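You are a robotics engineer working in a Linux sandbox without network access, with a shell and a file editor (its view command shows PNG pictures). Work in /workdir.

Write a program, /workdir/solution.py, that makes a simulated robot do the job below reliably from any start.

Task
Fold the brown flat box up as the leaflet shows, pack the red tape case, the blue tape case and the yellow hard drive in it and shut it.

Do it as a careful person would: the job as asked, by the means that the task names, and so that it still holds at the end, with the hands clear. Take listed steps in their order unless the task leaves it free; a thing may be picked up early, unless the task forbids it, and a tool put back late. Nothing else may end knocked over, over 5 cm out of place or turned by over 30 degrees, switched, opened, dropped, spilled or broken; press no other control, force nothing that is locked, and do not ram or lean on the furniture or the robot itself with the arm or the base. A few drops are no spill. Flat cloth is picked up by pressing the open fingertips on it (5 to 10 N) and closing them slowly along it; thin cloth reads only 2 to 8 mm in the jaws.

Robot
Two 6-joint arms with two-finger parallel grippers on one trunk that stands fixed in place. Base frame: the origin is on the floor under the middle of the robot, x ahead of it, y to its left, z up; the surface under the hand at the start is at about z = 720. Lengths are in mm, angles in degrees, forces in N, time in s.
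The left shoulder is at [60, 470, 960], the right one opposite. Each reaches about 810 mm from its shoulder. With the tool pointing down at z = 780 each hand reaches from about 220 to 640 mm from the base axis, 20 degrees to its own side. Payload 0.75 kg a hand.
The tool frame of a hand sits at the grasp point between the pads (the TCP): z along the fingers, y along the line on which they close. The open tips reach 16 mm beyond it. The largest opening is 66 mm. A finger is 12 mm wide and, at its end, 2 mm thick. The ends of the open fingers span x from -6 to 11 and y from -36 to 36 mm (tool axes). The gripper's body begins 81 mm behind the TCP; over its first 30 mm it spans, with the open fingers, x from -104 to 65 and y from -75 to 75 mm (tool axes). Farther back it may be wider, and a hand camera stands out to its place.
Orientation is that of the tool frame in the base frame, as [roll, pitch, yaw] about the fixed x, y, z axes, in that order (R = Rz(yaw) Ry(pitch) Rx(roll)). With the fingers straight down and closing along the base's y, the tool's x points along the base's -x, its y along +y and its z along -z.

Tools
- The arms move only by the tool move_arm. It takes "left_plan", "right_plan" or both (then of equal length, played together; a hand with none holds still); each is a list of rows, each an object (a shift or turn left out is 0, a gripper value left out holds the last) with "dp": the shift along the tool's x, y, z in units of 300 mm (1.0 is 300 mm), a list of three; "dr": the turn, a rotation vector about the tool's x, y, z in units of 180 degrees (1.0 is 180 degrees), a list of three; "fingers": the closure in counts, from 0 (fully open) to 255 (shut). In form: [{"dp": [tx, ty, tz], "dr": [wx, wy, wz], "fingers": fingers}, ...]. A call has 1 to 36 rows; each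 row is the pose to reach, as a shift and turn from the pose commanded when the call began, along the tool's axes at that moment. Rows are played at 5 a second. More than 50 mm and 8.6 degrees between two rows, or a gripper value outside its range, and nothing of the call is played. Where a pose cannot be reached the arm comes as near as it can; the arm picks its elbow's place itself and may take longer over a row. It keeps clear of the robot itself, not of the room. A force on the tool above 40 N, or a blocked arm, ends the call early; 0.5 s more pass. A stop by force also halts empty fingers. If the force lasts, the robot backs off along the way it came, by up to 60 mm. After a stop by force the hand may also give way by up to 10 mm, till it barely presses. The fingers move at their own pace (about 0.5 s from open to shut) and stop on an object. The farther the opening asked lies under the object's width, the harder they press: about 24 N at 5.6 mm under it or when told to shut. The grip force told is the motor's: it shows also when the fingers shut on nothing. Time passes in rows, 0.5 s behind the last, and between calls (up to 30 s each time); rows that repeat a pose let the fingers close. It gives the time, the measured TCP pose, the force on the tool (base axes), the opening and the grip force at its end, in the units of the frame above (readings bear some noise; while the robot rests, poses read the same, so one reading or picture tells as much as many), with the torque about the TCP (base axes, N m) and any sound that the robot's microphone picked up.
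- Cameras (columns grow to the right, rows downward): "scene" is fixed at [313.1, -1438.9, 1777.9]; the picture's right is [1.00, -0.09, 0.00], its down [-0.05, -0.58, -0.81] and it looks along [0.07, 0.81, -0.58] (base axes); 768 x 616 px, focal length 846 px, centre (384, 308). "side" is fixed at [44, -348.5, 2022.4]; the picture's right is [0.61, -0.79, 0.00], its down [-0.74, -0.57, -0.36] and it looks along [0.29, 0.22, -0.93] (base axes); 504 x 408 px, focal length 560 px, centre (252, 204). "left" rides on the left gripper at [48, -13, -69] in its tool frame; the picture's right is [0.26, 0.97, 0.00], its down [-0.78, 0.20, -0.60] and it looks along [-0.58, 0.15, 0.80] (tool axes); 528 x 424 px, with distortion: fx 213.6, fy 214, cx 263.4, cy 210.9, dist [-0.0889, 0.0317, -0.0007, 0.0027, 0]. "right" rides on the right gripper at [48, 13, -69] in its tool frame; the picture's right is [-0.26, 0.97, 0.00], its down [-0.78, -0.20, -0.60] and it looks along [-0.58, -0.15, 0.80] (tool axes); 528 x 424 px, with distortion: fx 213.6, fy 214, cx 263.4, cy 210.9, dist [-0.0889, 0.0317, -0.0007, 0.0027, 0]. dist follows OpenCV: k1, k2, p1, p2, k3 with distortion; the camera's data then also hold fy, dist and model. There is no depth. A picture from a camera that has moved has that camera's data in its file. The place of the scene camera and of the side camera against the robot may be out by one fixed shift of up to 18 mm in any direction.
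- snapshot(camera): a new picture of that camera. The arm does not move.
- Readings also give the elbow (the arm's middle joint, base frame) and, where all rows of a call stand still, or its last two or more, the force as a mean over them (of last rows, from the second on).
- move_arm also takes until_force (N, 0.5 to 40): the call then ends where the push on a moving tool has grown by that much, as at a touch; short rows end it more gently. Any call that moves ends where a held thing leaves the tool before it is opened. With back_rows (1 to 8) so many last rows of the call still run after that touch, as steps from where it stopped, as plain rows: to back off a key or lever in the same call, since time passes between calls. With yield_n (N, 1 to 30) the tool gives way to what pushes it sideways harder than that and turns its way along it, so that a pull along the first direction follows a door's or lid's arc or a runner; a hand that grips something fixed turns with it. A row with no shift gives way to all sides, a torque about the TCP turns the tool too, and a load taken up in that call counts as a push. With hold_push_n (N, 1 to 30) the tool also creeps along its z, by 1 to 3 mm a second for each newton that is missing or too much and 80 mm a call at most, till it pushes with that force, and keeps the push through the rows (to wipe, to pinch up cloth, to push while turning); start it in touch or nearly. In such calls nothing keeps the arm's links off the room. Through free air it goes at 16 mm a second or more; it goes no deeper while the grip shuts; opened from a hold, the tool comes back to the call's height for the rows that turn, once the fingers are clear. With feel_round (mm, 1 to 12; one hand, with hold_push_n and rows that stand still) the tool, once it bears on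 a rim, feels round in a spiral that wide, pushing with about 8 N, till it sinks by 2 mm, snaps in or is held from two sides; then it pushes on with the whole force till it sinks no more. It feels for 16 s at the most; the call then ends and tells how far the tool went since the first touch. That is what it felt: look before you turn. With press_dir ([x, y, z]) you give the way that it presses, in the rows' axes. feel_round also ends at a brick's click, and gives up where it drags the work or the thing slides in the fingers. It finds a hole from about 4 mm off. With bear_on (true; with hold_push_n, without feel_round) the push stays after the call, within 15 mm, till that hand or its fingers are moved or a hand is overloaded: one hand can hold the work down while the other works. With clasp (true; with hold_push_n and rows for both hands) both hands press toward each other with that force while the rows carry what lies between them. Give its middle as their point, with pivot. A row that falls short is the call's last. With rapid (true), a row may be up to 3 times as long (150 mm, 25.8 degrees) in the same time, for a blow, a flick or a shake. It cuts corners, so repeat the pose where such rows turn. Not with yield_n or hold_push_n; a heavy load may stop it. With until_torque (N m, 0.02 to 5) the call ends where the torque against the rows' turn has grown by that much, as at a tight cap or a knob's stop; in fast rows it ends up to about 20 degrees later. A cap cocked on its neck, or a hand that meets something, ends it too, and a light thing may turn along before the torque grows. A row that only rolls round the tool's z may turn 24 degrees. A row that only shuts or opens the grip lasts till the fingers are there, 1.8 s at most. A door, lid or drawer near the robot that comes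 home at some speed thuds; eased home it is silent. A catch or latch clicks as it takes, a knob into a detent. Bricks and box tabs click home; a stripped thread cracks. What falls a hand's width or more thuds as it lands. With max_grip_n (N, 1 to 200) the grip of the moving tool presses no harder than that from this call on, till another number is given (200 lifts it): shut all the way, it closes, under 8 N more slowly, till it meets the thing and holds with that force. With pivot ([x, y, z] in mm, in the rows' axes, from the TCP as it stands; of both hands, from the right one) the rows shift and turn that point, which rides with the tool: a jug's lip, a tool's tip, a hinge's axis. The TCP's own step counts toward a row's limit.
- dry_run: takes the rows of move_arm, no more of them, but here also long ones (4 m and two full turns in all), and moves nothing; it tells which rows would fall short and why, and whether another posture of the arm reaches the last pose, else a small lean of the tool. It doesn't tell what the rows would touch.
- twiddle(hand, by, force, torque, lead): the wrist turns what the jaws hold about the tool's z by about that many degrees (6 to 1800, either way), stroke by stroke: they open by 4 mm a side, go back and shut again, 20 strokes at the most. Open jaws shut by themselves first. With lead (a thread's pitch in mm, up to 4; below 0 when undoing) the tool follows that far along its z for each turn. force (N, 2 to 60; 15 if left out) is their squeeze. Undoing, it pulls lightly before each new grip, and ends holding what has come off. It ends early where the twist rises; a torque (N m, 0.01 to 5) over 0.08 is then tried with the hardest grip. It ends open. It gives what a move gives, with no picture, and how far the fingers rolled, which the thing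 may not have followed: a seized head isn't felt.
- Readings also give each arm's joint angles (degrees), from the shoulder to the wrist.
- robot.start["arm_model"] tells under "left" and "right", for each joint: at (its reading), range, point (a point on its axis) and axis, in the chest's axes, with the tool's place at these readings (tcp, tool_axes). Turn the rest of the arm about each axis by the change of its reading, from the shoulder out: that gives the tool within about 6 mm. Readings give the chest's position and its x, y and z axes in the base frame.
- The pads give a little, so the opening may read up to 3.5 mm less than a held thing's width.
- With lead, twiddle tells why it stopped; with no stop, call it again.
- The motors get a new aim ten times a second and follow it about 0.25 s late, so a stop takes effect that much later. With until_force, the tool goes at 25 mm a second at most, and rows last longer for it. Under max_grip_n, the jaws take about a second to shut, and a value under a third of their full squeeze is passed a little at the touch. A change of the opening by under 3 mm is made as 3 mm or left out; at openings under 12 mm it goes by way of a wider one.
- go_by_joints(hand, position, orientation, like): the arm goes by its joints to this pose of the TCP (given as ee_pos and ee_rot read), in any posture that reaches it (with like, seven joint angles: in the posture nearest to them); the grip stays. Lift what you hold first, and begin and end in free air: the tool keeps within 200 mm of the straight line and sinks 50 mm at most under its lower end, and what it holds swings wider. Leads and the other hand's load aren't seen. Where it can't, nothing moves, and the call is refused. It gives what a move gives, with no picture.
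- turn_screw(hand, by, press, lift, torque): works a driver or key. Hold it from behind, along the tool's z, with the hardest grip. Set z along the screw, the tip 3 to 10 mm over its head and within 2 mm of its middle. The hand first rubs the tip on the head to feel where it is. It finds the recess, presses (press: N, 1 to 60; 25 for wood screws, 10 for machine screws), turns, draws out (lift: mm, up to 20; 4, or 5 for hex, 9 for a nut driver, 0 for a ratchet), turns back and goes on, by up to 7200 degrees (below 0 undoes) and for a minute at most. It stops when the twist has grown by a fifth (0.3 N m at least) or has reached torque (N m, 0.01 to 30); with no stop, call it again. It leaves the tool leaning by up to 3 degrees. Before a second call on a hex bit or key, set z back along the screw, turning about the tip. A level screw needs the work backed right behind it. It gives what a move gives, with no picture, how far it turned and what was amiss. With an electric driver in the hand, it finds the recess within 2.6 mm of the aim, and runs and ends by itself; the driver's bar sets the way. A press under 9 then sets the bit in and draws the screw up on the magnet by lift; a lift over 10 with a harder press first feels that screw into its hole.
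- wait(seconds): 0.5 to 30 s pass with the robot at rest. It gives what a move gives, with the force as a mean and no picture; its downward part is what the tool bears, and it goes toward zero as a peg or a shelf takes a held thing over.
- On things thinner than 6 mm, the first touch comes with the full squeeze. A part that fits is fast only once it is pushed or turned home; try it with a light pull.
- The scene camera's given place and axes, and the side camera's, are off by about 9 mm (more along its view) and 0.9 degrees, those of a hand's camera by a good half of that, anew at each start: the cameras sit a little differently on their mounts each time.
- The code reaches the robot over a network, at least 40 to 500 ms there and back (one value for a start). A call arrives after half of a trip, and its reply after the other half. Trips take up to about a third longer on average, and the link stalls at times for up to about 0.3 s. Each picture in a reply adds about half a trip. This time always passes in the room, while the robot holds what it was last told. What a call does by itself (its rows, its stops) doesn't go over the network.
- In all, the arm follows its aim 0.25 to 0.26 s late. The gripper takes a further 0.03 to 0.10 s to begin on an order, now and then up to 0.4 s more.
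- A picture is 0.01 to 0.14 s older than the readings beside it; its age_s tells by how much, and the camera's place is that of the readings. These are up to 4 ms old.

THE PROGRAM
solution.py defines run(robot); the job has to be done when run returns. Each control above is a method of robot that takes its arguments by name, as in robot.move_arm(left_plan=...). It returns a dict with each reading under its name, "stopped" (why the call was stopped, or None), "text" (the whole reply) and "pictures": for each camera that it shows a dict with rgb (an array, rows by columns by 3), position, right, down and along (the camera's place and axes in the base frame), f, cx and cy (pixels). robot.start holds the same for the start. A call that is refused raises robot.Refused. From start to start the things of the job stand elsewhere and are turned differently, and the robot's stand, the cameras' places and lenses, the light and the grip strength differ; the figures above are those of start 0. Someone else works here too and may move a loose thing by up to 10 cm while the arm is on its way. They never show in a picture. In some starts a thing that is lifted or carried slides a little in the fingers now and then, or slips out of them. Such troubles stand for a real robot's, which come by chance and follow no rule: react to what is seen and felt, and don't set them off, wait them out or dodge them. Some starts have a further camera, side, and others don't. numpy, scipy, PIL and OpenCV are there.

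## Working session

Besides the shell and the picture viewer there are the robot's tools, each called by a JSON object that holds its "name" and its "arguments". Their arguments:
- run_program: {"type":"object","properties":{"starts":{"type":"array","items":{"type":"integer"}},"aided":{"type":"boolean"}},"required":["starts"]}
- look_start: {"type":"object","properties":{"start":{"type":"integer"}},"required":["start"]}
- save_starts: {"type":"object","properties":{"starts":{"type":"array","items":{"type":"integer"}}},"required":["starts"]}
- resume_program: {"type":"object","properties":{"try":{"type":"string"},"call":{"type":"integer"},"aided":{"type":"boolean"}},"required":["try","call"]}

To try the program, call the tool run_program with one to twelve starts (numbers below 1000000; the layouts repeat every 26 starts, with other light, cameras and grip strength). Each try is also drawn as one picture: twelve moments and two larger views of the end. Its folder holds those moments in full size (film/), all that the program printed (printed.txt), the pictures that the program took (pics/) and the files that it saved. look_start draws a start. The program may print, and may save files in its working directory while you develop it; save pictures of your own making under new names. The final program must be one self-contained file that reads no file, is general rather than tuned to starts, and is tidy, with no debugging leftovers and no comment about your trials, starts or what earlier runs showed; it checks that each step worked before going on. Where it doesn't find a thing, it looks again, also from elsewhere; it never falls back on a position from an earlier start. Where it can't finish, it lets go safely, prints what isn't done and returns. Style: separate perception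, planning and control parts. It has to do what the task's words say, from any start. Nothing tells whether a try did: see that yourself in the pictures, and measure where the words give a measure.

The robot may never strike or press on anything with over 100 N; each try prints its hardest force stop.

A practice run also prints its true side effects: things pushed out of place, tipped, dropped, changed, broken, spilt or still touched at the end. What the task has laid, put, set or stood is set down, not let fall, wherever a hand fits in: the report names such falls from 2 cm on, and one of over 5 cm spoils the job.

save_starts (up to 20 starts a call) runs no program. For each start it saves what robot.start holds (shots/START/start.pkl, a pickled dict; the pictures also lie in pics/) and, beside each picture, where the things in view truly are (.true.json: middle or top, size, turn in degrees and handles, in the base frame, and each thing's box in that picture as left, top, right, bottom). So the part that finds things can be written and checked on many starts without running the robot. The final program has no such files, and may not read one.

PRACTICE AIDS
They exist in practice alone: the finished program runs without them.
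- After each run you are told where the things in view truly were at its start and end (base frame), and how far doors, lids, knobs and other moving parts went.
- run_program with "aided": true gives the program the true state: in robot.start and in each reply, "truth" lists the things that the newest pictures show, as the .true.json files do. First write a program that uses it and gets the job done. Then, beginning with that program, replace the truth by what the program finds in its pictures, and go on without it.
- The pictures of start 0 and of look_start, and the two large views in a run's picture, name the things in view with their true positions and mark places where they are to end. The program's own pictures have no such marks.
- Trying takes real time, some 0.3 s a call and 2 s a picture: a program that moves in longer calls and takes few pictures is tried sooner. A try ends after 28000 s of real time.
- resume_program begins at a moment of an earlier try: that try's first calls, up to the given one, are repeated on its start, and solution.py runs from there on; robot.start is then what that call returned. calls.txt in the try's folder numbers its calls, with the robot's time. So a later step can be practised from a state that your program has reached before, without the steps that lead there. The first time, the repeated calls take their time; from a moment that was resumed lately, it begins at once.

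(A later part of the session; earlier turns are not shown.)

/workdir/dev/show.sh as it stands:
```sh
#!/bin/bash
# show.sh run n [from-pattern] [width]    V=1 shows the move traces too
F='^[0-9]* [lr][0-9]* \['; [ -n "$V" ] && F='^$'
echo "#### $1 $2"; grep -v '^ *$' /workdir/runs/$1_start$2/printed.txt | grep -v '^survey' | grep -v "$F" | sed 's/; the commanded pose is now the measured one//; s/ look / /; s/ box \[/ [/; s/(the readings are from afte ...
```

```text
truly, at the start (base frame, mm): brown flat box middle [449.0, -180.0, 721.0], turned 171.0 degrees; red tape case middle [450.0, 107.0, 740.0], turned -129.0 degrees; brown flat box inside top [449.0, -182.0, 723.0], turned 171.0 degrees; blue tape case middle [384.0, 161.0, 740.0], turned -129.0 degrees; yellow hard drive middle [318.0, 214.0, 740.0], turned -129.0 degrees; brown flat box front wall middle [465.0, -83.0, 721.0], turned to -0.0 degrees (shut 90.0, open 0.0); brown flat box right front ear middle [343.0, -61.0, 721.0], turned to -0.0 degrees (shut 90.0, open 0.0); brown flat box wall top middle [468.0, -58.0, 721.0], turned to -0.0 degrees (shut 90.0, open 0.0); brown flat box right side middle [327.0, -160.0, 721.0], turned to 0.0 degrees (shut 90.0, open 0.0); brown flat box inner wall middle [472.0, -34.0, 721.0], turned to 0.0 degrees (shut 90.0, open 0.0); brown flat box back wall middle [433.0, -277.0, 721.0], turned to -0.0 degrees (shut 90.0, open 0.0); brown flat box right back ear middle [312.0, -257.0, 721.0], turned to 0.0 degrees (shut 90.0, open 0.0); brown flat box left front ear middle [586.0, -100.0, 721.0], turned to -0.0 degrees (shut 90.0, open 0.0); small work board middle [384.0, 161.0, 726.0], turned -129.0 degrees; brown flat box left side middle [570.0, -200.0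, 721.0], turned to 0.0 degrees (shut 90.0, open 0.0); brown flat box left back ear middle [555.0, -296.0, 721.0], turned to 0.0 degrees (shut 90.0, open 0.0)
truly, at the end (base frame, mm): brown flat box middle [399.0, -114.0, 721.0], turned -164.0 degrees; brown flat box inside top [400.0, -116.0, 723.0], turned -164.0 degrees; brown flat box right back ear middle [345.0, -206.0, 743.0], turned to 89.3 degrees (shut 90.0, open 0.0); brown flat box back wall middle [420.0, -189.0, 743.0], turned to 87.2 degrees (shut 90.0, open 0.0); red synthesiser plug middle [491.0, -514.0, 727.0], turned -90.0 degrees; brown flat box right lid wing middle [307.0, -145.0, 745.0], turned to 90.1 degrees (shut 90.0, open 0.0); brown flat box right side middle [301.0, -141.0, 743.0], turned to 89.9 degrees (shut 90.0, open 0.0); small work board middle [384.0, 161.0, 726.0], turned -129.0 degrees; red synthesiser plug middle [491.0, -556.0, 727.0], turned -90.0 degrees; brown flat box lid middle [401.0, -121.0, 761.0], turned to 95.4 degrees (shut 90.0, open 0.0); blue synthesiser plug middle [491.0, -598.0, 727.0], turned -90.0 degrees; blue synthesiser plug middle [491.0, -640.0, 727.0], turned -90.0 degrees; brown flat box wall top middle [379.0, -43.0, 765.0], turned to 87.1 degrees (shut 90.0, open 0.0); yellow synthesiser plug middle [491.0, -682.0, 727.0], turned -90.0 degrees; brown flat box lid flap middle [381.0, -51.0, 741.0], turned to 84.1 degrees (shut 90.0, open 0.0); brown flat box inner wall middle [380.0, -47.0, 744.0], turned to 91.9 degrees (shut 90.0, open 0.0)
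truly, parts that move: brown flat box front wall turns from 90 (shut) to 0 (open) degrees: -0 at the start, -1.8 to 90.6 on the way, 89.3 at the end; brown flat box right front ear turns from 90 (shut) to 0 (open) degrees: -0 at the start, -75 to 161.5 on the way, 89.5 at the end; brown flat box wall top turns from 90 (shut) to 0 (open) degrees: -0 at the start, -0.1 to 118.6 on the way, 87.1 at the end; brown flat box right side turns from 90 (shut) to 0 (open) degrees: 0 at the start, 0 to 159.5 on the way, 89.9 at the end; brown flat box inner wall turns from 90 (shut) to 0 (open) degrees: 0 at the start, -1.1 to 106.1 on the way, 91.9 at the end; brown flat box back wall turns from 90 (shut) to 0 (open) degrees: -0 at the start, -0.2 to 90.6 on the way, 87.2 at the end; brown flat box right back ear turns from 90 (shut) to 0 (open) degrees: 0 at the start, -75 to 169.2 on the way, 89.3 at the end; brown flat box left front ear turns from 90 (shut) to 0 (open) degrees: -0 at the start, -71.3 to 161.2 on the way, 89.6 at the end

start 137: the program ran to its end; ended at 1184 s after 878 calls; force stops 0; side effects: none; picture: runs/076_start137/film.png
truly, at the start (base frame, mm): brown flat box middle [438.0, -79.0, 721.0], turned -175.0 degrees; red tape case middle [446.0, 200.0, 740.0], turned -106.0 degrees; brown flat box inside top [439.0, -81.0, 723.0], turned -175.0 degrees; blue tape case middle [364.0, 223.0, 740.0], turned -106.0 degrees; yellow hard drive middle [282.0, 246.0, 740.0], turned -106.0 degrees; brown flat box right side middle [316.0, -91.0, 721.0], turned to 0.0 degrees (shut 90.0, open 0.0); brown flat box right front ear middle [306.0, 9.0, 721.0], turned to -0.0 degrees (shut 90.0, open 0.0); brown flat box right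 back ear middle [325.0, -188.0, 721.0], turned to 0.0 degrees (shut 90.0, open 0.0); small work board middle [364.0, 223.0, 726.0], turned -106.0 degrees; brown flat box front wall middle [429.0, 19.0, 721.0], turned to -0.0 degrees (shut 90.0, open 0.0); brown flat box wall top middle [427.0, 43.0, 721.0], turned to -0.0 degrees (shut 90.0, open 0.0); brown flat box inner wall middle [424.0, 68.0, 721.0], turned to 0.0 degrees (shut 90.0, open 0.0); brown flat box back wall middle [448.0, -177.0, 721.0], turned to -0.0 degrees (shut 90.0, open 0.0); brown flat box right lid wing middle [344.0, -283.0, 721.0], turned to 0.0 degrees (shut 90.0, open 0.0); brown flat box lid middle [456.0, -270.0, 721.0], turned to 0.0 degrees (shut 90.0, open 0.0); brown flat box left side middle [561.0, -68.0, 721.0], turned to 0.0 degrees (shut 90.0, open 0.0)
truly, at the end (base frame, mm): brown flat box middle [389.0, -56.0, 721.0], turned -176.0 degrees; brown flat box inside top [389.0, -58.0, 723.0], turned -176.0 degrees; red synthesiser plug middle [441.0, -414.0, 727.0], turned -90.0 degrees; red synthesiser plug middle [441.0, -456.0, 727.0], turned -90.0 degrees; blue synthesiser plug middle [441.0, -498.0, 727.0], turned -90.0 degrees; small work board middle [364.0, 223.0, 726.0], turned -106.0 degrees; blue synthesiser plug middle [441.0, -540.0, 727.0], turned -90.0 degrees; yellow synthesiser plug middle [441.0, -582.0, 727.0], turned -90.0 degrees; brown flat box right back ear middle [317.0, -134.0, 743.0], turned to 89.3 degrees (shut 90.0, open 0.0); yellow synthesiser plug middle [441.0, -624.0, 727.0], turned -90.0 degrees; brown flat box back wall middle [394.0, -133.0, 743.0], turned to 87.2 degrees (shut 90.0, open 0.0); red synthesiser lead middle [580.0,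 -435.0, 723.0]; green synthesiser plug middle [441.0, -666.0, 727.0], turned -90.0 degrees; blue synthesiser lead middle [580.0, -519.0, 723.0]; brown flat box right lid wing middle [292.0, -68.0, 745.0], turned to 90.4 degrees (shut 90.0, open 0.0); brown flat box lid middle [389.0, -63.0, 761.0], turned to 95.4 degrees (shut 90.0, open 0.0)
truly, parts that move: brown flat box right side turns from 90 (shut) to 0 (open) degrees: 0 at the start, 0 to 160.9 on the way, 89.7 at the end; brown flat box right front ear turns from 90 (shut) to 0 (open) degrees: -0 at the start, -78.9 to 161.8 on the way, 89.5 at the end; brown flat box right back ear turns from 90 (shut) to 0 (open) degrees: 0 at the start, -78.9 to 164.6 on the way, 89.3 at the end; brown flat box front wall turns from 90 (shut) to 0 (open) degrees: -0 at the start, -0.2 to 91.5 on the way, 89.4 at the end; brown flat box wall top turns from 90 (shut) to 0 (open) degrees: -0 at the start, -0 to 122.1 on the way, 89.9 at the end; brown flat box inner wall turns from 90 (shut) to 0 (open) degrees: 0 at the start, -1.4 to 108.5 on the way, 90.7 at the end; brown flat box back wall turns from 90 (shut) to 0 (open) degrees: -0 at the start, -7.2 to 90.6 on the way, 87.2 at the end; brown flat box right lid wing turns from 90 (shut) to 0 (open) degrees: 0 at the start, 0 to 162.6 on the way, 90.4 at the end

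start 138: the program ran to its end; ended at 1347 s after 965 calls; force stops 0; side effects: red tape case was let fall 2 cm into its place; picture: runs/076_start138/film.png
truly, at the start (base frame, mm): brown flat box middle [451.0, -119.0, 721.0], turned -178.0 degrees; red tape case middle [480.0, 190.0, 740.0], turned -114.0 degrees; brown flat box inside top [451.0, -121.0, 723.0], turned -178.0 degrees; blue tape case middle [402.0, 225.0, 740.0], turned -114.0 degrees; yellow hard drive middle [325.0, 260.0, 740.0], turned -114.0 degrees; small work board middle [402.0, 225.0, 726.0], turned -114.0 degrees; brown flat box inner wall middle [447.0, 29.0, 721.0], turned to 0.0 degrees (shut 90.0, open 0.0); brown flat box wall top middle [448.0, 4.0, 721.0], turned to -0.0 degrees (shut 90.0, open 0.0); brown flat box right front ear middle [325.0, -22.0, 721.0], turned to -0.0 degrees (shut 90.0, open 0.0); brown flat box right side middle [328.0, -122.0, 721.0], turned to 0.0 degrees (shut 90.0, open 0.0); brown flat box front wall middle [448.0, -21.0, 721.0], turned to -0.0 degrees (shut 90.0, open 0.0); brown flat box right back ear middle [331.0, -220.0, 721.0], turned to 0.0 degrees (shut 90.0, open 0.0); brown flat box left front ear middle [571.0, -15.0, 721.0], turned to -0.0 degrees (shut 90.0, open 0.0); brown flat box back wall middle [454.0, -217.0, 721.0], turned to -0.0 degrees (shut 90.0, open 0.0); brown flat box right lid wing middle [343.0, -316.0, 721.0], turned to 0.0 degrees (shut 90.0, open 0.0); brown flat box left side middle [574.0, -115.0, 721.0], turned to 0.0 degrees (shut 90.0, open 0.0)
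truly, at the end (base frame, mm): brown flat box middle [373.0, -76.0, 721.0], turned -169.0 degrees; red tape case middle [318.0, -88.0, 731.0], turned -78.0 degrees; brown flat box inside top [373.0, -77.0, 723.0], turned -169.0 degrees; blue tape case middle [427.0, -70.0, 731.0], turned -83.0 degrees; yellow hard drive middle [373.0, -78.0, 731.0], turned -79.0 degrees; small work board middle [402.0, 225.0, 726.0], turned -114.0 degrees; red synthesiser plug middle [491.0, -464.0, 727.0], turned -90.0 degrees; brown flat box right back ear middle [311.0, -162.0, 743.0], turned to 89.4 degrees (shut 90.0, open 0.0); red synthesiser plug middle [491.0, -506.0, 727.0], turned -90.0 degrees; blue synthesiser plug middle [491.0, -548.0, 727.0], turned -90.0 degrees; brown flat box back wall middle [387.0, -152.0, 743.0], turned to 87.2 degrees (shut 90.0, open 0.0); blue synthesiser plug middle [491.0, -590.0, 727.0], turned -90.0 degrees; brown flat box right lid wing middle [278.0, -99.0, 745.0], turned to 89.9 degrees (shut 90.0, open 0.0); brown flat box right side middle [273.0, -95.0, 743.0], turned to 90.4 degrees (shut 90.0, open 0.0); brown flat box lid middle [374.0, -83.0, 761.0], turned to 95.4 degrees (shut 90.0, open 0.0); brown flat box left back ear middle [462.0, -134.0, 742.0], turned to 89.4 degrees (shut 90.0, open 0.0)
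truly, parts that move: brown flat box inner wall turns from 90 (shut) to 0 (open) degrees: 0 at the start, -1.3 to 106.4 on the way, 86.7 at the end; brown flat box wall top turns from 90 (shut) to 0 (open) degrees: -0 at the start, -0.3 to 119.6 on the way, 92.3 at the end; brown flat box right front ear turns from 90 (shut) to 0 (open) degrees: -0 at the start, -74.8 to 160.5 on the way, 89.6 at the end; brown flat box right side turns from 90 (shut) to 0 (open) degrees: 0 at the start, 0 to 159.5 on the way, 90.4 at the end; brown flat box front wall turns from 90 (shut) to 0 (open) degrees: -0 at the start, -1 to 90.6 on the way, 89.3 at the end; brown flat box right back ear turns from 90 (shut) to 0 (open) degrees: 0 at the start, -74.8 to 167.1 on the way, 89.4 at the end; brown flat box left front ear turns from 90 (shut) to 0 (open) degrees: -0 at the start, -75.8 to 163.2 on the way, 89.6 at the end; brown flat box back wall turns from 90 (shut) to 0 (open) degrees: -0 at the start, -0.7 to 90.6 on the way, 87.2 at the end

start 140: the program ran to its end; ended at 1357 s after 893 calls; force stops 0; side effects: none; picture: runs/076_start140/film.png
truly, at the start (base frame, mm): brown flat box middle [404.0, -102.0, 721.0], turned 166.0 degrees; red tape case middle [444.0, 204.0, 740.0], turned -114.0 degrees; brown flat box inside top [404.0, -104.0, 723.0], turned 166.0 degrees; blue tape case middle [366.0, 239.0, 740.0], turned -114.0 degrees; yellow hard drive middle [289.0, 274.0, 740.0], turned -114.0 degrees; small work board middle [366.0, 239.0, 726.0], turned -114.0 degrees; brown flat box right side middle [285.0, -73.0, 721.0], turned to 0.0 degrees (shut 90.0, open 0.0); brown flat box inner wall middle [440.0, 41.0, 721.0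], turned to 0.0 degrees (shut 90.0, open 0.0); brown flat box right back ear middle [261.0, -167.0, 721.0], turned to 0.0 degrees (shut 90.0, open 0.0); brown flat box back wall middle [381.0, -198.0, 721.0], turned to -0.0 degrees (shut 90.0, open 0.0); brown flat box front wall middle [428.0, -7.0, 721.0], turned to -0.0 degrees (shut 90.0, open 0.0); brown flat box right front ear middle [309.0, 25.0, 721.0], turned to -0.0 degrees (shut 90.0, open 0.0); brown flat box wall top middle [434.0, 17.0, 721.0], turned to -0.0 degrees (shut 90.0, open 0.0); brown flat box left side middle [524.0, -132.0, 721.0], turned to 0.0 degrees (shut 90.0, open 0.0); brown flat box right lid wing middle [248.0, -263.0, 721.0], turned to 0.0 degrees (shut 90.0, open 0.0); brown flat box lid middle [358.0, -288.0, 721.0], turned to 0.0 degrees (shut 90.0, open 0.0)
truly, at the end (base frame, mm): brown flat box inside top [359.0, -71.0, 723.0], turned -168.0 degrees; red synthesiser plug middle [442.0, -415.0, 727.0], turned -90.0 degrees; red synthesiser plug middle [441.0, -456.0, 727.0], turned -90.0 degrees; small work board middle [366.0, 239.0, 726.0], turned -114.0 degrees; blue synthesiser plug middle [441.0, -498.0, 727.0], turned -90.0 degrees; blue synthesiser plug middle [441.0, -540.0, 727.0], turned -90.0 degrees; brown flat box right back ear middle [299.0, -157.0, 743.0], turned to 89.4 degrees (shut 90.0, open 0.0); yellow synthesiser plug middle [441.0, -582.0, 727.0], turned -90.0 degrees; brown flat box back wall middle [375.0, -145.0, 743.0], turned to 87.2 degrees (shut 90.0, open 0.0); yellow synthesiser plug middle [441.0, -624.0, 727.0], turned -90.0 degrees; red synthesiser lead middle [580.0, -435.0, 723.0]; brown flat box right lid wing middle [265.0, -94.0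, 745.0], turned to 90.1 degrees (shut 90.0, open 0.0); green synthesiser plug middle [441.0, -666.0, 727.0], turned -90.0 degrees; brown flat box right side middle [260.0, -90.0, 743.0], turned to 90.8 degrees (shut 90.0, open 0.0); brown flat box lid middle [360.0, -76.0, 761.0], turned to 95.4 degrees (shut 90.0, open 0.0); blue synthesiser lead middle [580.0, -519.0, 723.0]
truly, parts that move: brown flat box right side turns from 90 (shut) to 0 (open) degrees: 0 at the start, 0 to 159.3 on the way, 90.8 at the end; brown flat box inner wall turns from 90 (shut) to 0 (open) degrees: 0 at the start, -1.4 to 107.5 on the way, 91 at the end; brown flat box right back ear turns from 90 (shut) to 0 (open) degrees: 0 at the start, -74.4 to 165.2 on the way, 89.4 at the end; brown flat box back wall turns from 90 (shut) to 0 (open) degrees: -0 at the start, -0.8 to 90.6 on the way, 87.2 at the end; brown flat box front wall turns from 90 (shut) to 0 (open) degrees: -0 at the start, -1.6 to 90.5 on the way, 89.3 at the end; brown flat box right front ear turns from 90 (shut) to 0 (open) degrees: -0 at the start, -74.4 to 162.1 on the way, 89.6 at the end; brown flat box wall top turns from 90 (shut) to 0 (open) degrees: -0 at the start, -0 to 122.6 on the way, 88.1 at the end; brown flat box left side turns from 90 (shut) to 0 (open) degrees: 0 at the start, 0 to 160.6 on the way, 90.1 at the end

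start 141: the program ran to its end; ended at 1702 s after 934 calls; force stops 0; side effects: none; picture: runs/076_start141/film.png
truly, at the start (base frame, mm): brown flat box middle [420.0, -126.0, 721.0], turned 155.0 degrees; red tape case middle [278.0, 187.0, 740.0], turned 72.0 degrees; brown flat box inside top [419.0, -127.0, 723.0], turned 155.0 degrees; blue tape case middle [358.0, 161.0, 740.0], turned 72.0 degrees; yellow hard drive middle [439.0, 135.0, 740.0], turned 72.0 degrees; small work board middle [358.0, 161.0, 726.0], turned 72.0 degrees; brown flat box right front ear middle [351.0, 17.0, 721.0], turned to -0.0 degrees (shut 90.0, open 0.0); brown flat box right side middle [308.0, -73.0, 721.0], turned to 0.0 degrees (shut 90.0, open 0.0); brown flat box right back ear middle [267.0, -162.0, 721.0], turned to 0.0 degrees (shut 90.0, open 0.0); brown flat box back wall middle [378.0, -215.0, 721.0], turned to -0.0 degrees (shut 90.0, open 0.0); brown flat box inner wall middle [482.0, 8.0, 721.0], turned to 0.0 degrees (shut 90.0, open 0.0); brown flat box wall top middle [472.0, -14.0, 721.0], turned to -0.0 degrees (shut 90.0, open 0.0); brown flat box right lid wing middle [235.0, -253.0, 721.0], turned to 0.0 degrees (shut 90.0, open 0.0); brown flat box front wall middle [461.0, -37.0, 721.0], turned to -0.0 degrees (shut 90.0, open 0.0); brown flat box lid middle [339.0, -299.0, 721.0], turned to 0.0 degrees (shut 90.0, open 0.0); brown flat box left side middle [531.0, -178.0, 721.0], turned to 0.0 degrees (shut 90.0, open 0.0)
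truly, at the end (base frame, mm): brown flat box middle [361.0, -75.0, 721.0], turned -171.0 degrees; brown flat box inside top [361.0, -76.0, 723.0], turned -171.0 degrees; red synthesiser plug middle [441.0, -464.0, 727.0], turned -90.0 degrees; red synthesiser plug middle [441.0, -506.0, 727.0], turned -90.0 degrees; blue synthesiser plug middle [441.0, -548.0, 727.0], turned -90.0 degrees; brown flat box right back ear middle [296.0, -159.0, 743.0], turned to 89.3 degrees (shut 90.0, open 0.0); brown flat box back wall middle [373.0, -152.0, 743.0], turned to 87.2 degrees (shut 90.0, open 0.0); blue synthesiser plug middle [441.0, -590.0, 727.0], turned -90.0 degrees; small work board middle [359.0, 161.0, 726.0], turned 72.0 degrees; yellow synthesiser plug middle [441.0, -632.0, 727.0], turned -90.0 degrees; brown flat box right lid wing middle [267.0, -95.0, 745.0], turned to 94.1 degrees (shut 90.0, open 0.0); brown flat box lid middle [362.0, -82.0, 761.0], turned to 95.4 degrees (shut 90.0, open 0.0); red synthesiser lead middle [580.0, -485.0, 723.0]; brown flat box right side middle [260.0, -91.0, 743.0], turned to 89.7 degrees (shut 90.0, open 0.0); yellow synthesiser plug middle [441.0, -674.0, 727.0], turned -90.0 degrees; blue synthesiser lead middle [580.0, -569.0, 723.0]
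truly, parts that move: brown flat box right front ear turns from 90 (shut) to 0 (open) degrees: -0 at the start, -27.8 to 161.6 on the way, 89.5 at the end; brown flat box right side turns from 90 (shut) to 0 (open) degrees: 0 at the start, 0 to 148 on the way, 89.7 at the end; brown flat box right back ear turns from 90 (shut) to 0 (open) degrees: 0 at the start, -27.8 to 165.9 on the way, 89.3 at the end; brown flat box back wall turns from 90 (shut) to 0 (open) degrees: -0 at the start, -0.7 to 90.6 on the way, 87.2 at the end; brown flat box inner wall turns from 90 (shut) to 0 (open) degrees: 0 at the start, -1.3 to 109.9 on the way, 90 at the end; brown flat box wall top turns from 90 (shut) to 0 (open) degrees: -0 at the start, -0.3 to 119 on the way, 89 at the end; brown flat box right lid wing turns from 90 (shut) to 0 (open) degrees: 0 at the start, 0 to 161.3 on the way, 94.1 at the end; brown flat box front wall turns from 90 (shut) to 0 (open) degrees: -0 at the start, -0.2 to 90.9 on the way, 89.3 at the end

start 142: the program ran to its end; ended at 1565 s after 969 calls; force stops 0; side effects: none; picture: runs/076_start142/film.png
truly, at the start (base frame, mm): brown flat box middle [440.0, -154.0, 721.0], turned 176.0 degrees; red tape case middle [271.0, 82.0, 740.0], turned 149.0 degrees; brown flat box inside top [440.0, -155.0, 723.0], turned 176.0 degrees; blue tape case middle [315.0, 155.0, 740.0], turned 149.0 degrees; yellow hard drive middle [359.0, 228.0, 740.0], turned 149.0 degrees; small work board middle [315.0, 155.0, 726.0], turned 149.0 degrees; brown flat box right side middle [317.0, -145.0, 721.0], turned to 0.0 degrees (shut 90.0, open 0.0); brown flat box right front ear middle [324.0, -45.0, 721.0], turned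 to -0.0 degrees (shut 90.0, open 0.0); brown flat box inner wall middle [450.0, -7.0, 721.0], turned to 0.0 degrees (shut 90.0, open 0.0); brown flat box right back ear middle [311.0, -242.0, 721.0], turned to 0.0 degrees (shut 90.0, open 0.0); brown flat box wall top middle [449.0, -31.0, 721.0], turned to -0.0 degrees (shut 90.0, open 0.0); brown flat box front wall middle [447.0, -56.0, 721.0], turned to -0.0 degrees (shut 90.0, open 0.0); brown flat box back wall middle [433.0, -252.0, 721.0], turned to -0.0 degrees (shut 90.0, open 0.0); brown flat box right lid wing middle [313.0, -339.0, 721.0], turned to 0.0 degrees (shut 90.0, open 0.0); brown flat box lid middle [427.0, -345.0, 721.0], turned to 0.0 degrees (shut 90.0, open 0.0); brown flat box left side middle [563.0, -162.0, 721.0], turned to 0.0 degrees (shut 90.0, open 0.0)
truly, at the end (base frame, mm): brown flat box middle [430.0, -47.0, 721.0], turned -155.0 degrees; brown flat box inside top [430.0, -49.0, 723.0], turned -155.0 degrees; red synthesiser plug middle [441.0, -514.0, 727.0], turned -90.0 degrees; red synthesiser plug middle [441.0, -556.0, 727.0], turned -90.0 degrees; blue synthesiser plug middle [441.0, -598.0, 727.0], turned -90.0 degrees; small work board middle [315.0, 155.0, 726.0], turned 149.0 degrees; brown flat box right back ear middle [391.0, -146.0, 743.0], turned to 89.4 degrees (shut 90.0, open 0.0); blue synthesiser plug middle [441.0, -640.0, 727.0], turned -90.0 degrees; brown flat box right lid wing middle [344.0, -93.0, 745.0], turned to 91.3 degrees (shut 90.0, open 0.0); brown flat box right side middle [338.0, -90.0, 743.0], turned to 90.3 degrees (shut 90.0, open 0.0); brown flat box back wall middle [463.0, -117.0, 743.0], turned to 87.2 degrees (shut 90.0, open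 0.0); red synthesiser lead middle [580.0, -535.0, 723.0]; yellow synthesiser plug middle [441.0, -682.0, 727.0], turned -90.0 degrees; brown flat box lid middle [433.0, -54.0, 761.0], turned to 95.4 degrees (shut 90.0, open 0.0); yellow synthesiser plug middle [441.0, -724.0, 727.0], turned -90.0 degrees
truly, parts that move: brown flat box right side turns from 90 (shut) to 0 (open) degrees: 0 at the start, 0 to 158.2 on the way, 90.3 at the end; brown flat box right front ear turns from 90 (shut) to 0 (open) degrees: -0 at the start, -71 to 162.3 on the way, 89.6 at the end; brown flat box inner wall turns from 90 (shut) to 0 (open) degrees: 0 at the start, -1.1 to 107.7 on the way, 91.6 at the end; brown flat box right back ear turns from 90 (shut) to 0 (open) degrees: 0 at the start, -71 to 158 on the way, 89.4 at the end; brown flat box wall top turns from 90 (shut) to 0 (open) degrees: -0 at the start, -0.3 to 119.8 on the way, 89 at the end; brown flat box front wall turns from 90 (shut) to 0 (open) degrees: -0 at the start, -0.9 to 90.6 on the way, 89.4 at the end; brown flat box back wall turns from 90 (shut) to 0 (open) degrees: -0 at the start, -0.6 to 90.6 on the way, 87.2 at the end; brown flat box right lid wing turns from 90 (shut) to 0 (open) degrees: 0 at the start, 0 to 157.7 on the way, 91.3 at the end

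start 145: the program ran to its end; ended at 1464 s after 865 calls; force stops 0; side effects: none; picture: runs/076_start145/film.png
truly, at the start (base frame, mm): brown flat box middle [462.0, -174.0, 721.0], turned -171.0 degrees; red tape case middle [411.0, 65.0, 740.0], turned 176.0 degrees; brown flat box inside top [463.0, -176.0, 723.0], turned -171.0 degrees; blue tape case middle [418.0, 150.0, 740.0], turned 176.0 degrees; yellow hard drive middle [424.0, 234.0, 740.0], turned 176.0 degrees; small work board middle [418.0, 150.0, 726.0], turned 176.0 degrees; brown flat box inner wall middle [438.0, -29.0, 721.0], turned to 0.0 degrees (shut 90.0, open 0.0); brown flat box right side middle [341.0, -195.0, 721.0], turned to 0.0 degrees (shut 90.0, open 0.0); brown flat box right back ear middle [357.0, -291.0, 721.0], turned to 0.0 degrees (shut 90.0, open 0.0); brown flat box wall top middle [442.0, -53.0, 721.0], turned to -0.0 degrees (shut 90.0, open 0.0); brown flat box right front ear middle [324.0, -96.0, 721.0], turned to -0.0 degrees (shut 90.0, open 0.0); brown flat box back wall middle [478.0, -271.0, 721.0], turned to -0.0 degrees (shut 90.0, open 0.0); brown flat box front wall middle [446.0, -77.0, 721.0], turned to -0.0 degrees (shut 90.0, open 0.0); brown flat box right lid wing middle [382.0, -384.0, 721.0], turned to 0.0 degrees (shut 90.0, open 0.0); brown flat box left front ear middle [567.0, -55.0, 721.0], turned to -0.0 degrees (shut 90.0, open 0.0); brown flat box lid middle [494.0, -363.0, 721.0], turned to 0.0 degrees (shut 90.0, open 0.0)
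truly, at the end (base frame, mm): brown flat box middle [341.0, -91.0, 721.0], turned -171.0 degrees; brown flat box inside top [341.0, -93.0, 723.0], turned -171.0 degrees; red synthesiser plug middle [441.0, -514.0, 727.0], turned -90.0 degrees; brown flat box right back ear middle [276.0, -176.0, 743.0], turned to 89.3 degrees (shut 90.0, open 0.0); red synthesiser plug middle [441.0, -556.0, 727.0], turned -90.0 degrees; brown flat box back wall middle [353.0, -168.0, 743.0], turned to 87.2 degrees (shut 90.0, open 0.0); blue synthesiser plug middle [441.0, -598.0, 727.0], turned -90.0 degrees; brown flat box lid middle [342.0, -98.0, 761.0], turned to 95.4 degrees (shut 90.0, open 0.0); brown flat box right lid wing middle [247.0, -111.0, 745.0], turned to 95.0 degrees (shut 90.0, open 0.0); small work board middle [418.0, 150.0, 726.0], turned 176.0 degrees; blue synthesiser plug middle [441.0, -640.0, 727.0], turned -90.0 degrees; brown flat box right side middle [240.0, -107.0, 743.0], turned to 89.7 degrees (shut 90.0, open 0.0); red synthesiser lead middle [580.0, -535.0, 723.0]; yellow synthesiser plug middle [441.0, -682.0, 727.0], turned -90.0 degrees; brown flat box left lid wing middle [437.0, -82.0, 745.0], turned to 90.2 degrees (shut 90.0, open 0.0); brown flat box left side middle [441.0, -76.0, 743.0], turned to 89.7 degrees (shut 90.0, open 0.0)
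truly, parts that move: brown flat box inner wall turns from 90 (shut) to 0 (open) degrees: 0 at the start, -1 to 107.9 on the way, 95.4 at the end; brown flat box right side turns from 90 (shut) to 0 (open) degrees: 0 at the start, 0 to 159.4 on the way, 89.7 at the end; brown flat box right back ear turns from 90 (shut) to 0 (open) degrees: 0 at the start, -74.5 to 161.9 on the way, 89.3 at the end; brown flat box wall top turns from 90 (shut) to 0 (open) degrees: -0 at the start, -0.2 to 120.7 on the way, 83.6 at the end; brown flat box right front ear turns from 90 (shut) to 0 (open) degrees: -0 at the start, -74.5 to 161.4 on the way, 89.5 at the end; brown flat box back wall turns from 90 (shut) to 0 (open) degrees: -0 at the start, -0.5 to 90.6 on the way, 87.2 at the end; brown flat box front wall turns from 90 (shut) to 0 (open) degrees: -0 at the start, -0.5 to 90.6 on the way, 89.3 at the end; brown flat box right lid wing turns from 90 (shut) to 0 (open) degrees: 0 at the start, 0 to 161.4 on the way, 95 at the end
```

```bash
cd /workdir; cat solution.py | head -8; dev/show.sh 076 131 "lock the front" 170 | head -70
```

```text
import sys
sys.path.insert(0,'/workdir/dev')
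from harness import *
@guard
def run(robot):
    hands=setup(robot);hands.rig.verbose=70;hands.rig.other=True
    chain_of(hands)
#### 076 131
```

```bash
cd /workdir; V=1 dev/show.sh 076 138 "raise the back" 170 | head -70
```

```text
#### 076 138
```

```bash
cd /workdir; ls runs/076_start131; grep -n "^== " runs/076_start131/printed.txt runs/076_start138/printed.txt | cut -c1-140; dev/show.sh 076 131 . 170 | tail -62
```

```text
calls.txt
film
film.png
pics
printed.txt
s0.pkl
s1.pkl
s1_shots.pkl
s2.pkl
s2_shots.pkl
s3.pkl
s3_shots.pkl
solution.py
stop.pkl
stop_shots.pkl
runs/076_start131/printed.txt:3:== done look round cpu 20 saved s0 at call 36 t 60.5
runs/076_start131/printed.txt:72:== done fold the sides up cpu 10 saved s1 at call 167 t 283.7
runs/076_start131/printed.txt:117:== done turn the ears in cpu 36 saved s2 at call 298 t 504.9
runs/076_start131/printed.txt:220:== done lock the front wall cpu 32 saved s3 at call 498 t 808.1
runs/076_start138/printed.txt:3:== done look round cpu 21 saved s0 at call 36 t 55.1
runs/076_start138/printed.txt:64:== done fold the sides up cpu 10 saved s1 at call 157 t 239.6
runs/076_start138/printed.txt:109:== done turn the ears in cpu 33 saved s2 at call 286 t 432.2
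runs/076_start138/printed.txt:208:== done lock the front wall cpu 34 saved s3 at call 484 t 690.3
runs/076_start138/printed.txt:281:== done bend the lid's flaps cpu 11 saved s4 at call 628 t 908.0
runs/076_start138/printed.txt:303:== done square the back ears cpu 18 saved s5 at call 685 t 986.1
runs/076_start138/printed.txt:309:== done raise the back wall cpu 5 saved s6 at call 708 t 1024.8
runs/076_start138/printed.txt:402:== done pack the box cpu 43 saved s7 at call 927 t 1260.3
runs/076_start138/printed.txt:416:== done shut the box cpu 7 saved s8 at call 964 t 1339.2
58 t102 *rs=19   
73 t124 *rs=43   
90 t158 *rs=91   
109 t188 *ls=1   
129 t221 *ls=19   
TEXT 139 (right hand): LEFT
148 t248 *ls=41   [ 404. -101.  175.]
167 t284 *ls=91 lfe=-44 lbe=-47   
== s1 at call 167 t 283.7
189 t316 *rbe=75   
201 t337 *lbe=76   
222 t374 *rfe=73   
236 t392 *rfe=89   
256 t438   
275 t469 *lfe=73   
297 t500 *lfe=90   
== s2 at call 298 t 504.9
317 t527   
TEXT 331 (right hand): LEFT
341 t565 *to=10   
363 t600 *to=13   
TEXT 376 (right hand): LEFT
385 t630 *to=25(30)   
400 t653 *to=39(45)   
417 t675 *to=50   
435 t708 *to=65(71)   
451 t739   
471 t766 *fr=30 *to=57   
TEXT 482 (left hand): LEFT
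TEXT 483 stopped (left hand): LEFT
TEXT 492 heard: click, click
498 t808 *fr=86 *to=183(179)   [325. -93. 176.]
== s3 at call 498 t 808.1
516 t837   
535 t868 *rw=18   
551 t902 *rw=93   
TEXT 565 (right hand): LEFT
573 t934 *lw=18   
592 t971 *lw=99(94)   
612 t1003 *tu=6(0)   
626 t1024 *tu=3   
643 t1053 *tu=5(0)   
660 t1077 *tu=4(0)   
677 t1105 *tu=6(0)   
691 t1127 *tu=4   
708 t1156 *tu=5(0)   
728 t1189 *tu=6(0)   
743 t1212 *tu=3   
760 t1240 *tu=6(0)   
774 t1261 *tu=4   
792 t1285   
809 t1316 *tu=6(0)   
824 t1338 *tu=6(0)   
841 t1366 *tu=7(0)   
855 t1388 *tu=5(0)   
872 t1416 *tu=7(0)   
886 t1438 *tu=4   
905 t1469 *tu=6(0)   
922 t1493 *tu=3   
940 t1523 *tu=7(0)   
STOPPED in bend the lid's flaps : could not fold the tuck up
saved stop at call 940 t 1522.8
```

```bash
cd /workdir; sed -n '221,330p' runs/076_start131/printed.txt | cut -c1-150 | sed -n '28,100p'
```

```text
559 r1 [-87 204 12][-135 204 9] F[0 0 -2] g48/0 
560 r1 [-139 204 11][-91 204 14] F[0 0 -2] g48/0 
561 r4 [-139 206 0][-91 206 3] F[-6 -1 16] g48/0 
562 r1 [-93 206 3][-132 206 0] F[-3 -1 14] g39/9 
563 r4 [-93 206 2][-131 206 2] F[-11 -1 17] g38/8 lw=4
564 r9 [-94 205 4][-122 205 25] F[-8 0 18] g35/4 B333,-91,-160 lw=45
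TEXT 565 stopped in row 2 (right hand): the held thing left the tool; the commanded pose is now the measured one
565 r2 [-95 205 5][-121 205 25] F[-1 0 1] g33/0 lw=19
568 r8 [-153 204 34][-96 204 3] F[6 -1 16] g65/0 
573 t934 *lw=18   
578 r4 [-135 204 9][-69 205 11] F[4 1 2] g66/0 
579 r1 [-139 203 13][-73 203 14] F[-1 -1 -2] g66/0 
580 r1 [-140 202 14][-74 202 15] F[5 0 2] g66/0 
581 r1 [-139 203 11][-73 203 12] F[4 2 1] g66/0 
582 r4 [-138 203 1][-72 203 3] F[-4 0 19] g66/0 
583 r20 [-90 202 22][-73 202 3] F[-2 -3 18] g26/0 lw=122
584 r8 [-79 202 10][-73 202 3] F[-7 -1 18] g9/0 lw=159
586 r2 [-80 201 12][-72 202 4] F[7 0 11] g11/0 lw=153
587 r11 [-130 201 34][-73 202 3] F[6 0 16] g65/0 lw=94
592 t971 *lw=99(94)   
597 r2 [-40 257 56][-39 305 53] F[-1 0 1] g49/0 
598 r4 [-40 256 12][-40 305 9] F[0 0 2] g49/0 
599 r1 [-42 256 10][-42 305 7] F[4 0 1] g49/0 
600 r1 [-41 254 10][-40 302 7] F[-4 0 -3] g49/0 
601 r1 [-40 256 11][-40 304 8] F[-4 0 -3] g49/0 
602 r4 [-39 256 2][-39 304 -1] F[-1 -1 18] g48/0 
603 r1 [-39 257 1][-39 297 -1] F[0 1 19] g40/9 B334,-94,-161 
604 r4 [-39 258 2][-39 297 2] F[-5 3 16] g38/9 tu=5
605 r9 [-39 261 3][-39 285 21] F[3 4 20] g30/0 tu=0
606 r2 [-39 261 3][-39 286 23] F[3 1 5] g31/0 
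607 r8 [-39 261 3][-39 319 33] F[-4 1 7] g65/0 
612 t1003 *tu=6(0)   
617 r4 [-40 238 12][-40 304 11] F[-1 0 2] g66/0 
618 r4 [-39 238 2][-39 304 1] F[-2 2 22] g66/0 
619 r17 [-40 237 3][-40 261 29] F[4 1 22] g35/0 B335,-96,-161 
620 r2 [-39 237 3][-40 261 31] F[1 2 5] g37/0 
621 r8 [-39 238 3][-40 295 33] F[-1 -1 10] g65/0 
626 t1024 *tu=3   
631 r2 [-42 256 58][-42 305 55] F[2 -1 1] g49/0 
632 r4 [-41 256 11][-41 304 8] F[-2 0 1] g49/0 
633 r4 [-39 256 2][-39 304 -1] F[0 0 17] g48/0 
634 r1 [-39 257 1][-39 297 -1] F[-1 -1 17] g41/8 B337,-98,-161 
635 r4 [-39 257 2][-39 297 1] F[-9 2 14] g40/9 tu=4
636 r9 [-40 261 3][-40 285 22] F[4 2 22] g31/0 tu=0
637 r2 [-39 261 3][-40 286 23] F[1 -1 5] g33/0 
638 r8 [-39 261 3][-40 319 33] F[-5 -1 7] g65/0 B337,-96,-161 
643 t1053 *tu=5(0)   
648 r4 [-39 237 8][-40 303 6] F[3 1 1] g66/0 
649 r1 [-40 237 7][-41 303 7] F[-5 0 -2] g66/0 
650 r1 [-39 239 12][-39 305 11] F[-4 0 -3] g66/0 
651 r1 [-43 240 14][-43 305 12] F[3 -1 0] g66/0 
652 r4 [-42 240 1][-42 306 0] F[-6 2 17] g66/0 
653 r17 [-43 240 3][-43 262 29] F[2 1 20] g35/0 B335,-99,-162 
654 r2 [-43 239 3][-43 263 30] F[-3 -1 4] g36/0 
655 r8 [-43 240 3][-43 297 33] F[-1 0 9] g65/0 
660 t1077 *tu=4(0)   
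665 r2 [-44 256 58][-44 304 55] F[0 2 1] g49/0 
666 r4 [-40 256 11][-40 305 8] F[0 0 1] g49/0 
667 r4 [-38 256 2][-38 305 -1] F[-1 -2 15] g48/0 
668 r1 [-39 257 1][-39 297 -1] F[-2 -1 18] g40/9 B337,-101,-162 
669 r4 [-39 258 2][-39 297 2] F[-8 4 14] g38/9 tu=4
670 r9 [-39 261 3][-39 284 22] F[7 3 24] g30/0 B337,-99,-162 tu=0
671 r2 [-39 261 3][-39 285 23] F[4 0 8] g31/0 
672 r8 [-39 262 3][-39 320 33] F[-2 -2 10] g65/0 
677 t1105 *tu=6(0)   
682 r4 [-39 237 11][-39 303 10] F[1 -1 1] g66/0 
683 r4 [-38 237 1][-39 303 0] F[0 0 23] g66/0 
684 r17 [-38 237 3][-39 261 30] F[2 0 19] g36/0 B338,-101,-162 
685 r2 [-39 237 3][-39 261 31] F[3 0 7] g37/0 
686 r8 [-38 237 3][-39 295 33] F[-2 -1 10] g65/0 
691 t1127 *tu=4   
696 r2 [-44 255 59][-44 304 56] F[3 0 1] g48/0 
697 r4 [-40 255 10][-40 304 7] F[-1 -1 2] g48/0 
```

```bash
cd /workdir; sed -n '309,402p' runs/076_start138/printed.txt | cut -c1-170
```

```text
== done raise the back wall cpu 5 saved s6 at call 708 t 1024.8
713 item blu [ -95 -287   12   54]  ERR[-6.  0.  0. -1.]
715 l4 [-63 -307 28][-117 -269 28] F[2 0 2] g66/0 ba=32
716 l2 [-64 -307 20][-118 -270 20] F[3 -2 1] g66/0 
717 l4 [-70 -302 20][-113 -272 20] F[2 -2 4] g53/33 
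718 l25 [-72 1 65][-19 1 65] F[3 -6 1] g53/33 
721 check True ERR[-3. -1.  0.] moved 1
722 l4 [-18 2 30][-71 2 30] F[1 -3 2] g53/33 
723 l1 [-74 3 31][-21 3 31] F[-1 0 -3] g53/33 
724 l1 [-74 3 31][-22 4 31] F[-2 3 -3] g53/33 
725 l1 [-19 2 32][-72 2 32] F[-2 4 -3] g53/33 
726 l4 [-74 2 11][-21 3 11] F[3 -7 6] g53/33 
727 l3 [-74 2 5][-15 3 6] F[2 -4 3] g59/0 B371,-73,-169 
732 item blu [-47   2   3 -89]  
736 item red [-153 -239   11   55]  
738 l4 [-126 -255 27][-180 -217 27] F[0 0 2] g66/0 
739 l2 [-127 -255 18][-181 -218 19] F[-1 0 1] g66/0 
740 l4 [-132 -252 18][-175 -221 18] F[0 -1 7] g53/33 
TEXT 741 stopped in row 21 (left hand): the held thing left the tool; the commanded pose is now the measured one
741 l26 [3 -54 67] F[0 0 1] g0/26 
carrying the red tape case: a move ended early: stopped in row 21 (left hand): the held thing left the tool; the commanded pose is now the measured one
744 l1 [3 -55 67] F[1 0 -1] g0/26 
745 l3 [12 -55 67][-6 -54 67] F[1 -1 0] g18/0 
751 item red [-153 -239   11   55] NOT SEEN ERR[ 54.  54.  11. -35.]
755 item red [-153 -239   11   55] NOT SEEN ERR[ 54.  54.  11. -35.]
759 item red [-153 -239   11   55] NOT SEEN ERR[ 54.  54.  11. -35.]
763 item red [-153 -239   11   55] NOT SEEN ERR[ 54.  54.  11. -35.]
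767 item red [ -31 -112    0   90]  ERR[-4.  1.  0.  0.]
771 item red [ -31 -112    0   90] NOT SEEN ERR[-4.  1.  0.  0.]
775 item red [ -31 -112    0   90] NOT SEEN ERR[-4.  1.  0.  0.]
779 item red [ -31 -112    0   90] NOT SEEN ERR[-4.  1.  0.  0.]
783 item red [ -31 -112    0   90] NOT SEEN ERR[-4.  1.  0.  0.]
787 item red [ -31 -108    7  -88]  ERR[-4.  5.  7.  2.]
791 item red [ -31 -108    7  -88] NOT SEEN ERR[-4.  5.  7.  2.]
795 item red [ -31 -108    7  -88] NOT SEEN ERR[-4.  5.  7.  2.]
799 item red [ -31 -108    7  -88] NOT SEEN ERR[-4.  5.  7.  2.]
803 item red [ -31 -108    7  -88] NOT SEEN ERR[-4.  5.  7.  2.]
807 item red [ -31 -109    7  -88]  ERR[-4.  4.  7.  2.]
811 item red [ -31 -109    7  -88] NOT SEEN ERR[-4.  4.  7.  2.]
812 l4 [-61 -108 22][5 -106 22] F[0 0 1] g66/0 
813 l1 [-63 -108 22][3 -106 21] F[-3 5 -2] g66/0 
814 l1 [-63 -109 21][3 -106 21] F[-2 4 -3] g66/0 
815 l1 [-61 -108 22][5 -106 23] F[1 -1 -2] g66/0 
816 l2 [-63 -107 15][3 -105 15] F[3 -5 2] g66/0 
817 l4 [-57 -106 16][-4 -104 16] F[2 -3 1] g53/33 
818 l14 [26 2 66][79 2 66] F[3 -8 0] g53/33 
822 l4 [81 -1 26][28 -1 26] F[0 -4 1] g53/33 
823 l1 [27 2 30][80 2 30] F[0 -1 -3] g53/33 
824 l1 [25 4 31][78 4 32] F[0 2 -4] g53/33 
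825 l1 [77 3 34][24 3 34] F[-1 0 -3] g53/33 
826 l4 [23 7 17][76 7 17] F[1 0 6] g53/33 
827 l3 [20 7 17][79 7 17] F[0 -2 1] g59/0 
833 item red [49  2  3 89]  
840 r4 [4 4 18] F[-1 -1 2] g0/25 
841 r1 [2 7 17] F[4 4 1] g0/25 
842 r1 [0 5 19] F[-1 0 -2] g0/25 
843 r1 [2 4 20] F[-4 -3 -2] g0/25 
844 r2 [3 5 10] F[0 0 1] g0/25 
845 r2 [16 4 9][-11 4 9] F[-3 -2 3] g28/0 
846 r2 [23 4 8][-17 4 8] F[-1 0 0] g40/0 
847 r2 [27 4 8][-21 4 8] F[1 1 0] g48/0 
848 r7 [21 2 68][-17 3 68] F[2 1 -2] g38/0 
853 item blu [-59   5   3  89]  
857 item red [ 61   3   3 -88]  
862 item yel [ -15 -336   12   55]  
864 l4 [13 -353 29][-41 -316 30] F[1 -1 1] g66/0 
865 l1 [13 -353 27][-41 -316 27] F[0 0 2] g66/0 
866 l2 [12 -353 21][-42 -316 21] F[3 -2 2] g66/0 
867 l4 [3 -347 20][-36 -320 21] F[1 -1 2] g47/33 
868 l27 [27 2 65][-21 2 65] F[3 -7 0] g47/34 
872 l4 [28 1 28][-19 2 28] F[2 -3 0] g47/33 
873 l1 [-21 4 30][26 4 30] F[0 -1 -3] g47/33 
874 l1 [-21 4 31][26 4 31] F[0 2 -3] g47/33 
875 l1 [28 3 33][-19 3 32] F[-2 7 -4] g47/33 
876 l4 [-22 5 12][25 5 12] F[2 -4 6] g47/33 
877 l3 [-26 3 8][28 3 8] F[2 -6 2] g53/0 
883 item yel [ -1   3   3 -90]  
888 item red [ 63   2   3 -88]  
893 item red [ 62   2   3 -89]  
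895 l4 [65 3 27] F[0 -1 1] g0/23 
896 l1 [66 2 27] F[1 -7 2] g0/23 
897 l1 [63 3 28] F[0 -2 -3] g0/23 
898 l3 [64 4 20] F[-3 8 11] g0/23 
899 l2 [63 4 20] F[3 -3 10] g0/23 
906 item red [ 56   2   3 -89]  
910 item blu [-64   5   3  87]  
915 item blu [-64   5   3  88]  
917 r4 [-60 5 25] F[-1 -1 2] g0/26 
918 r1 [-61 7 25] F[7 4 1] g0/25 
919 r1 [-62 6 25] F[-5 -4 -3] g0/26 
920 r3 [-61 6 19] F[3 1 18] g0/26 
921 r2 [-52 7 19] F[-8 -4 3] g0/25 
927 item blu [-56   5   3  87]  
== done pack the box cpu 43 saved s7 at call 927 t 1260.3
```

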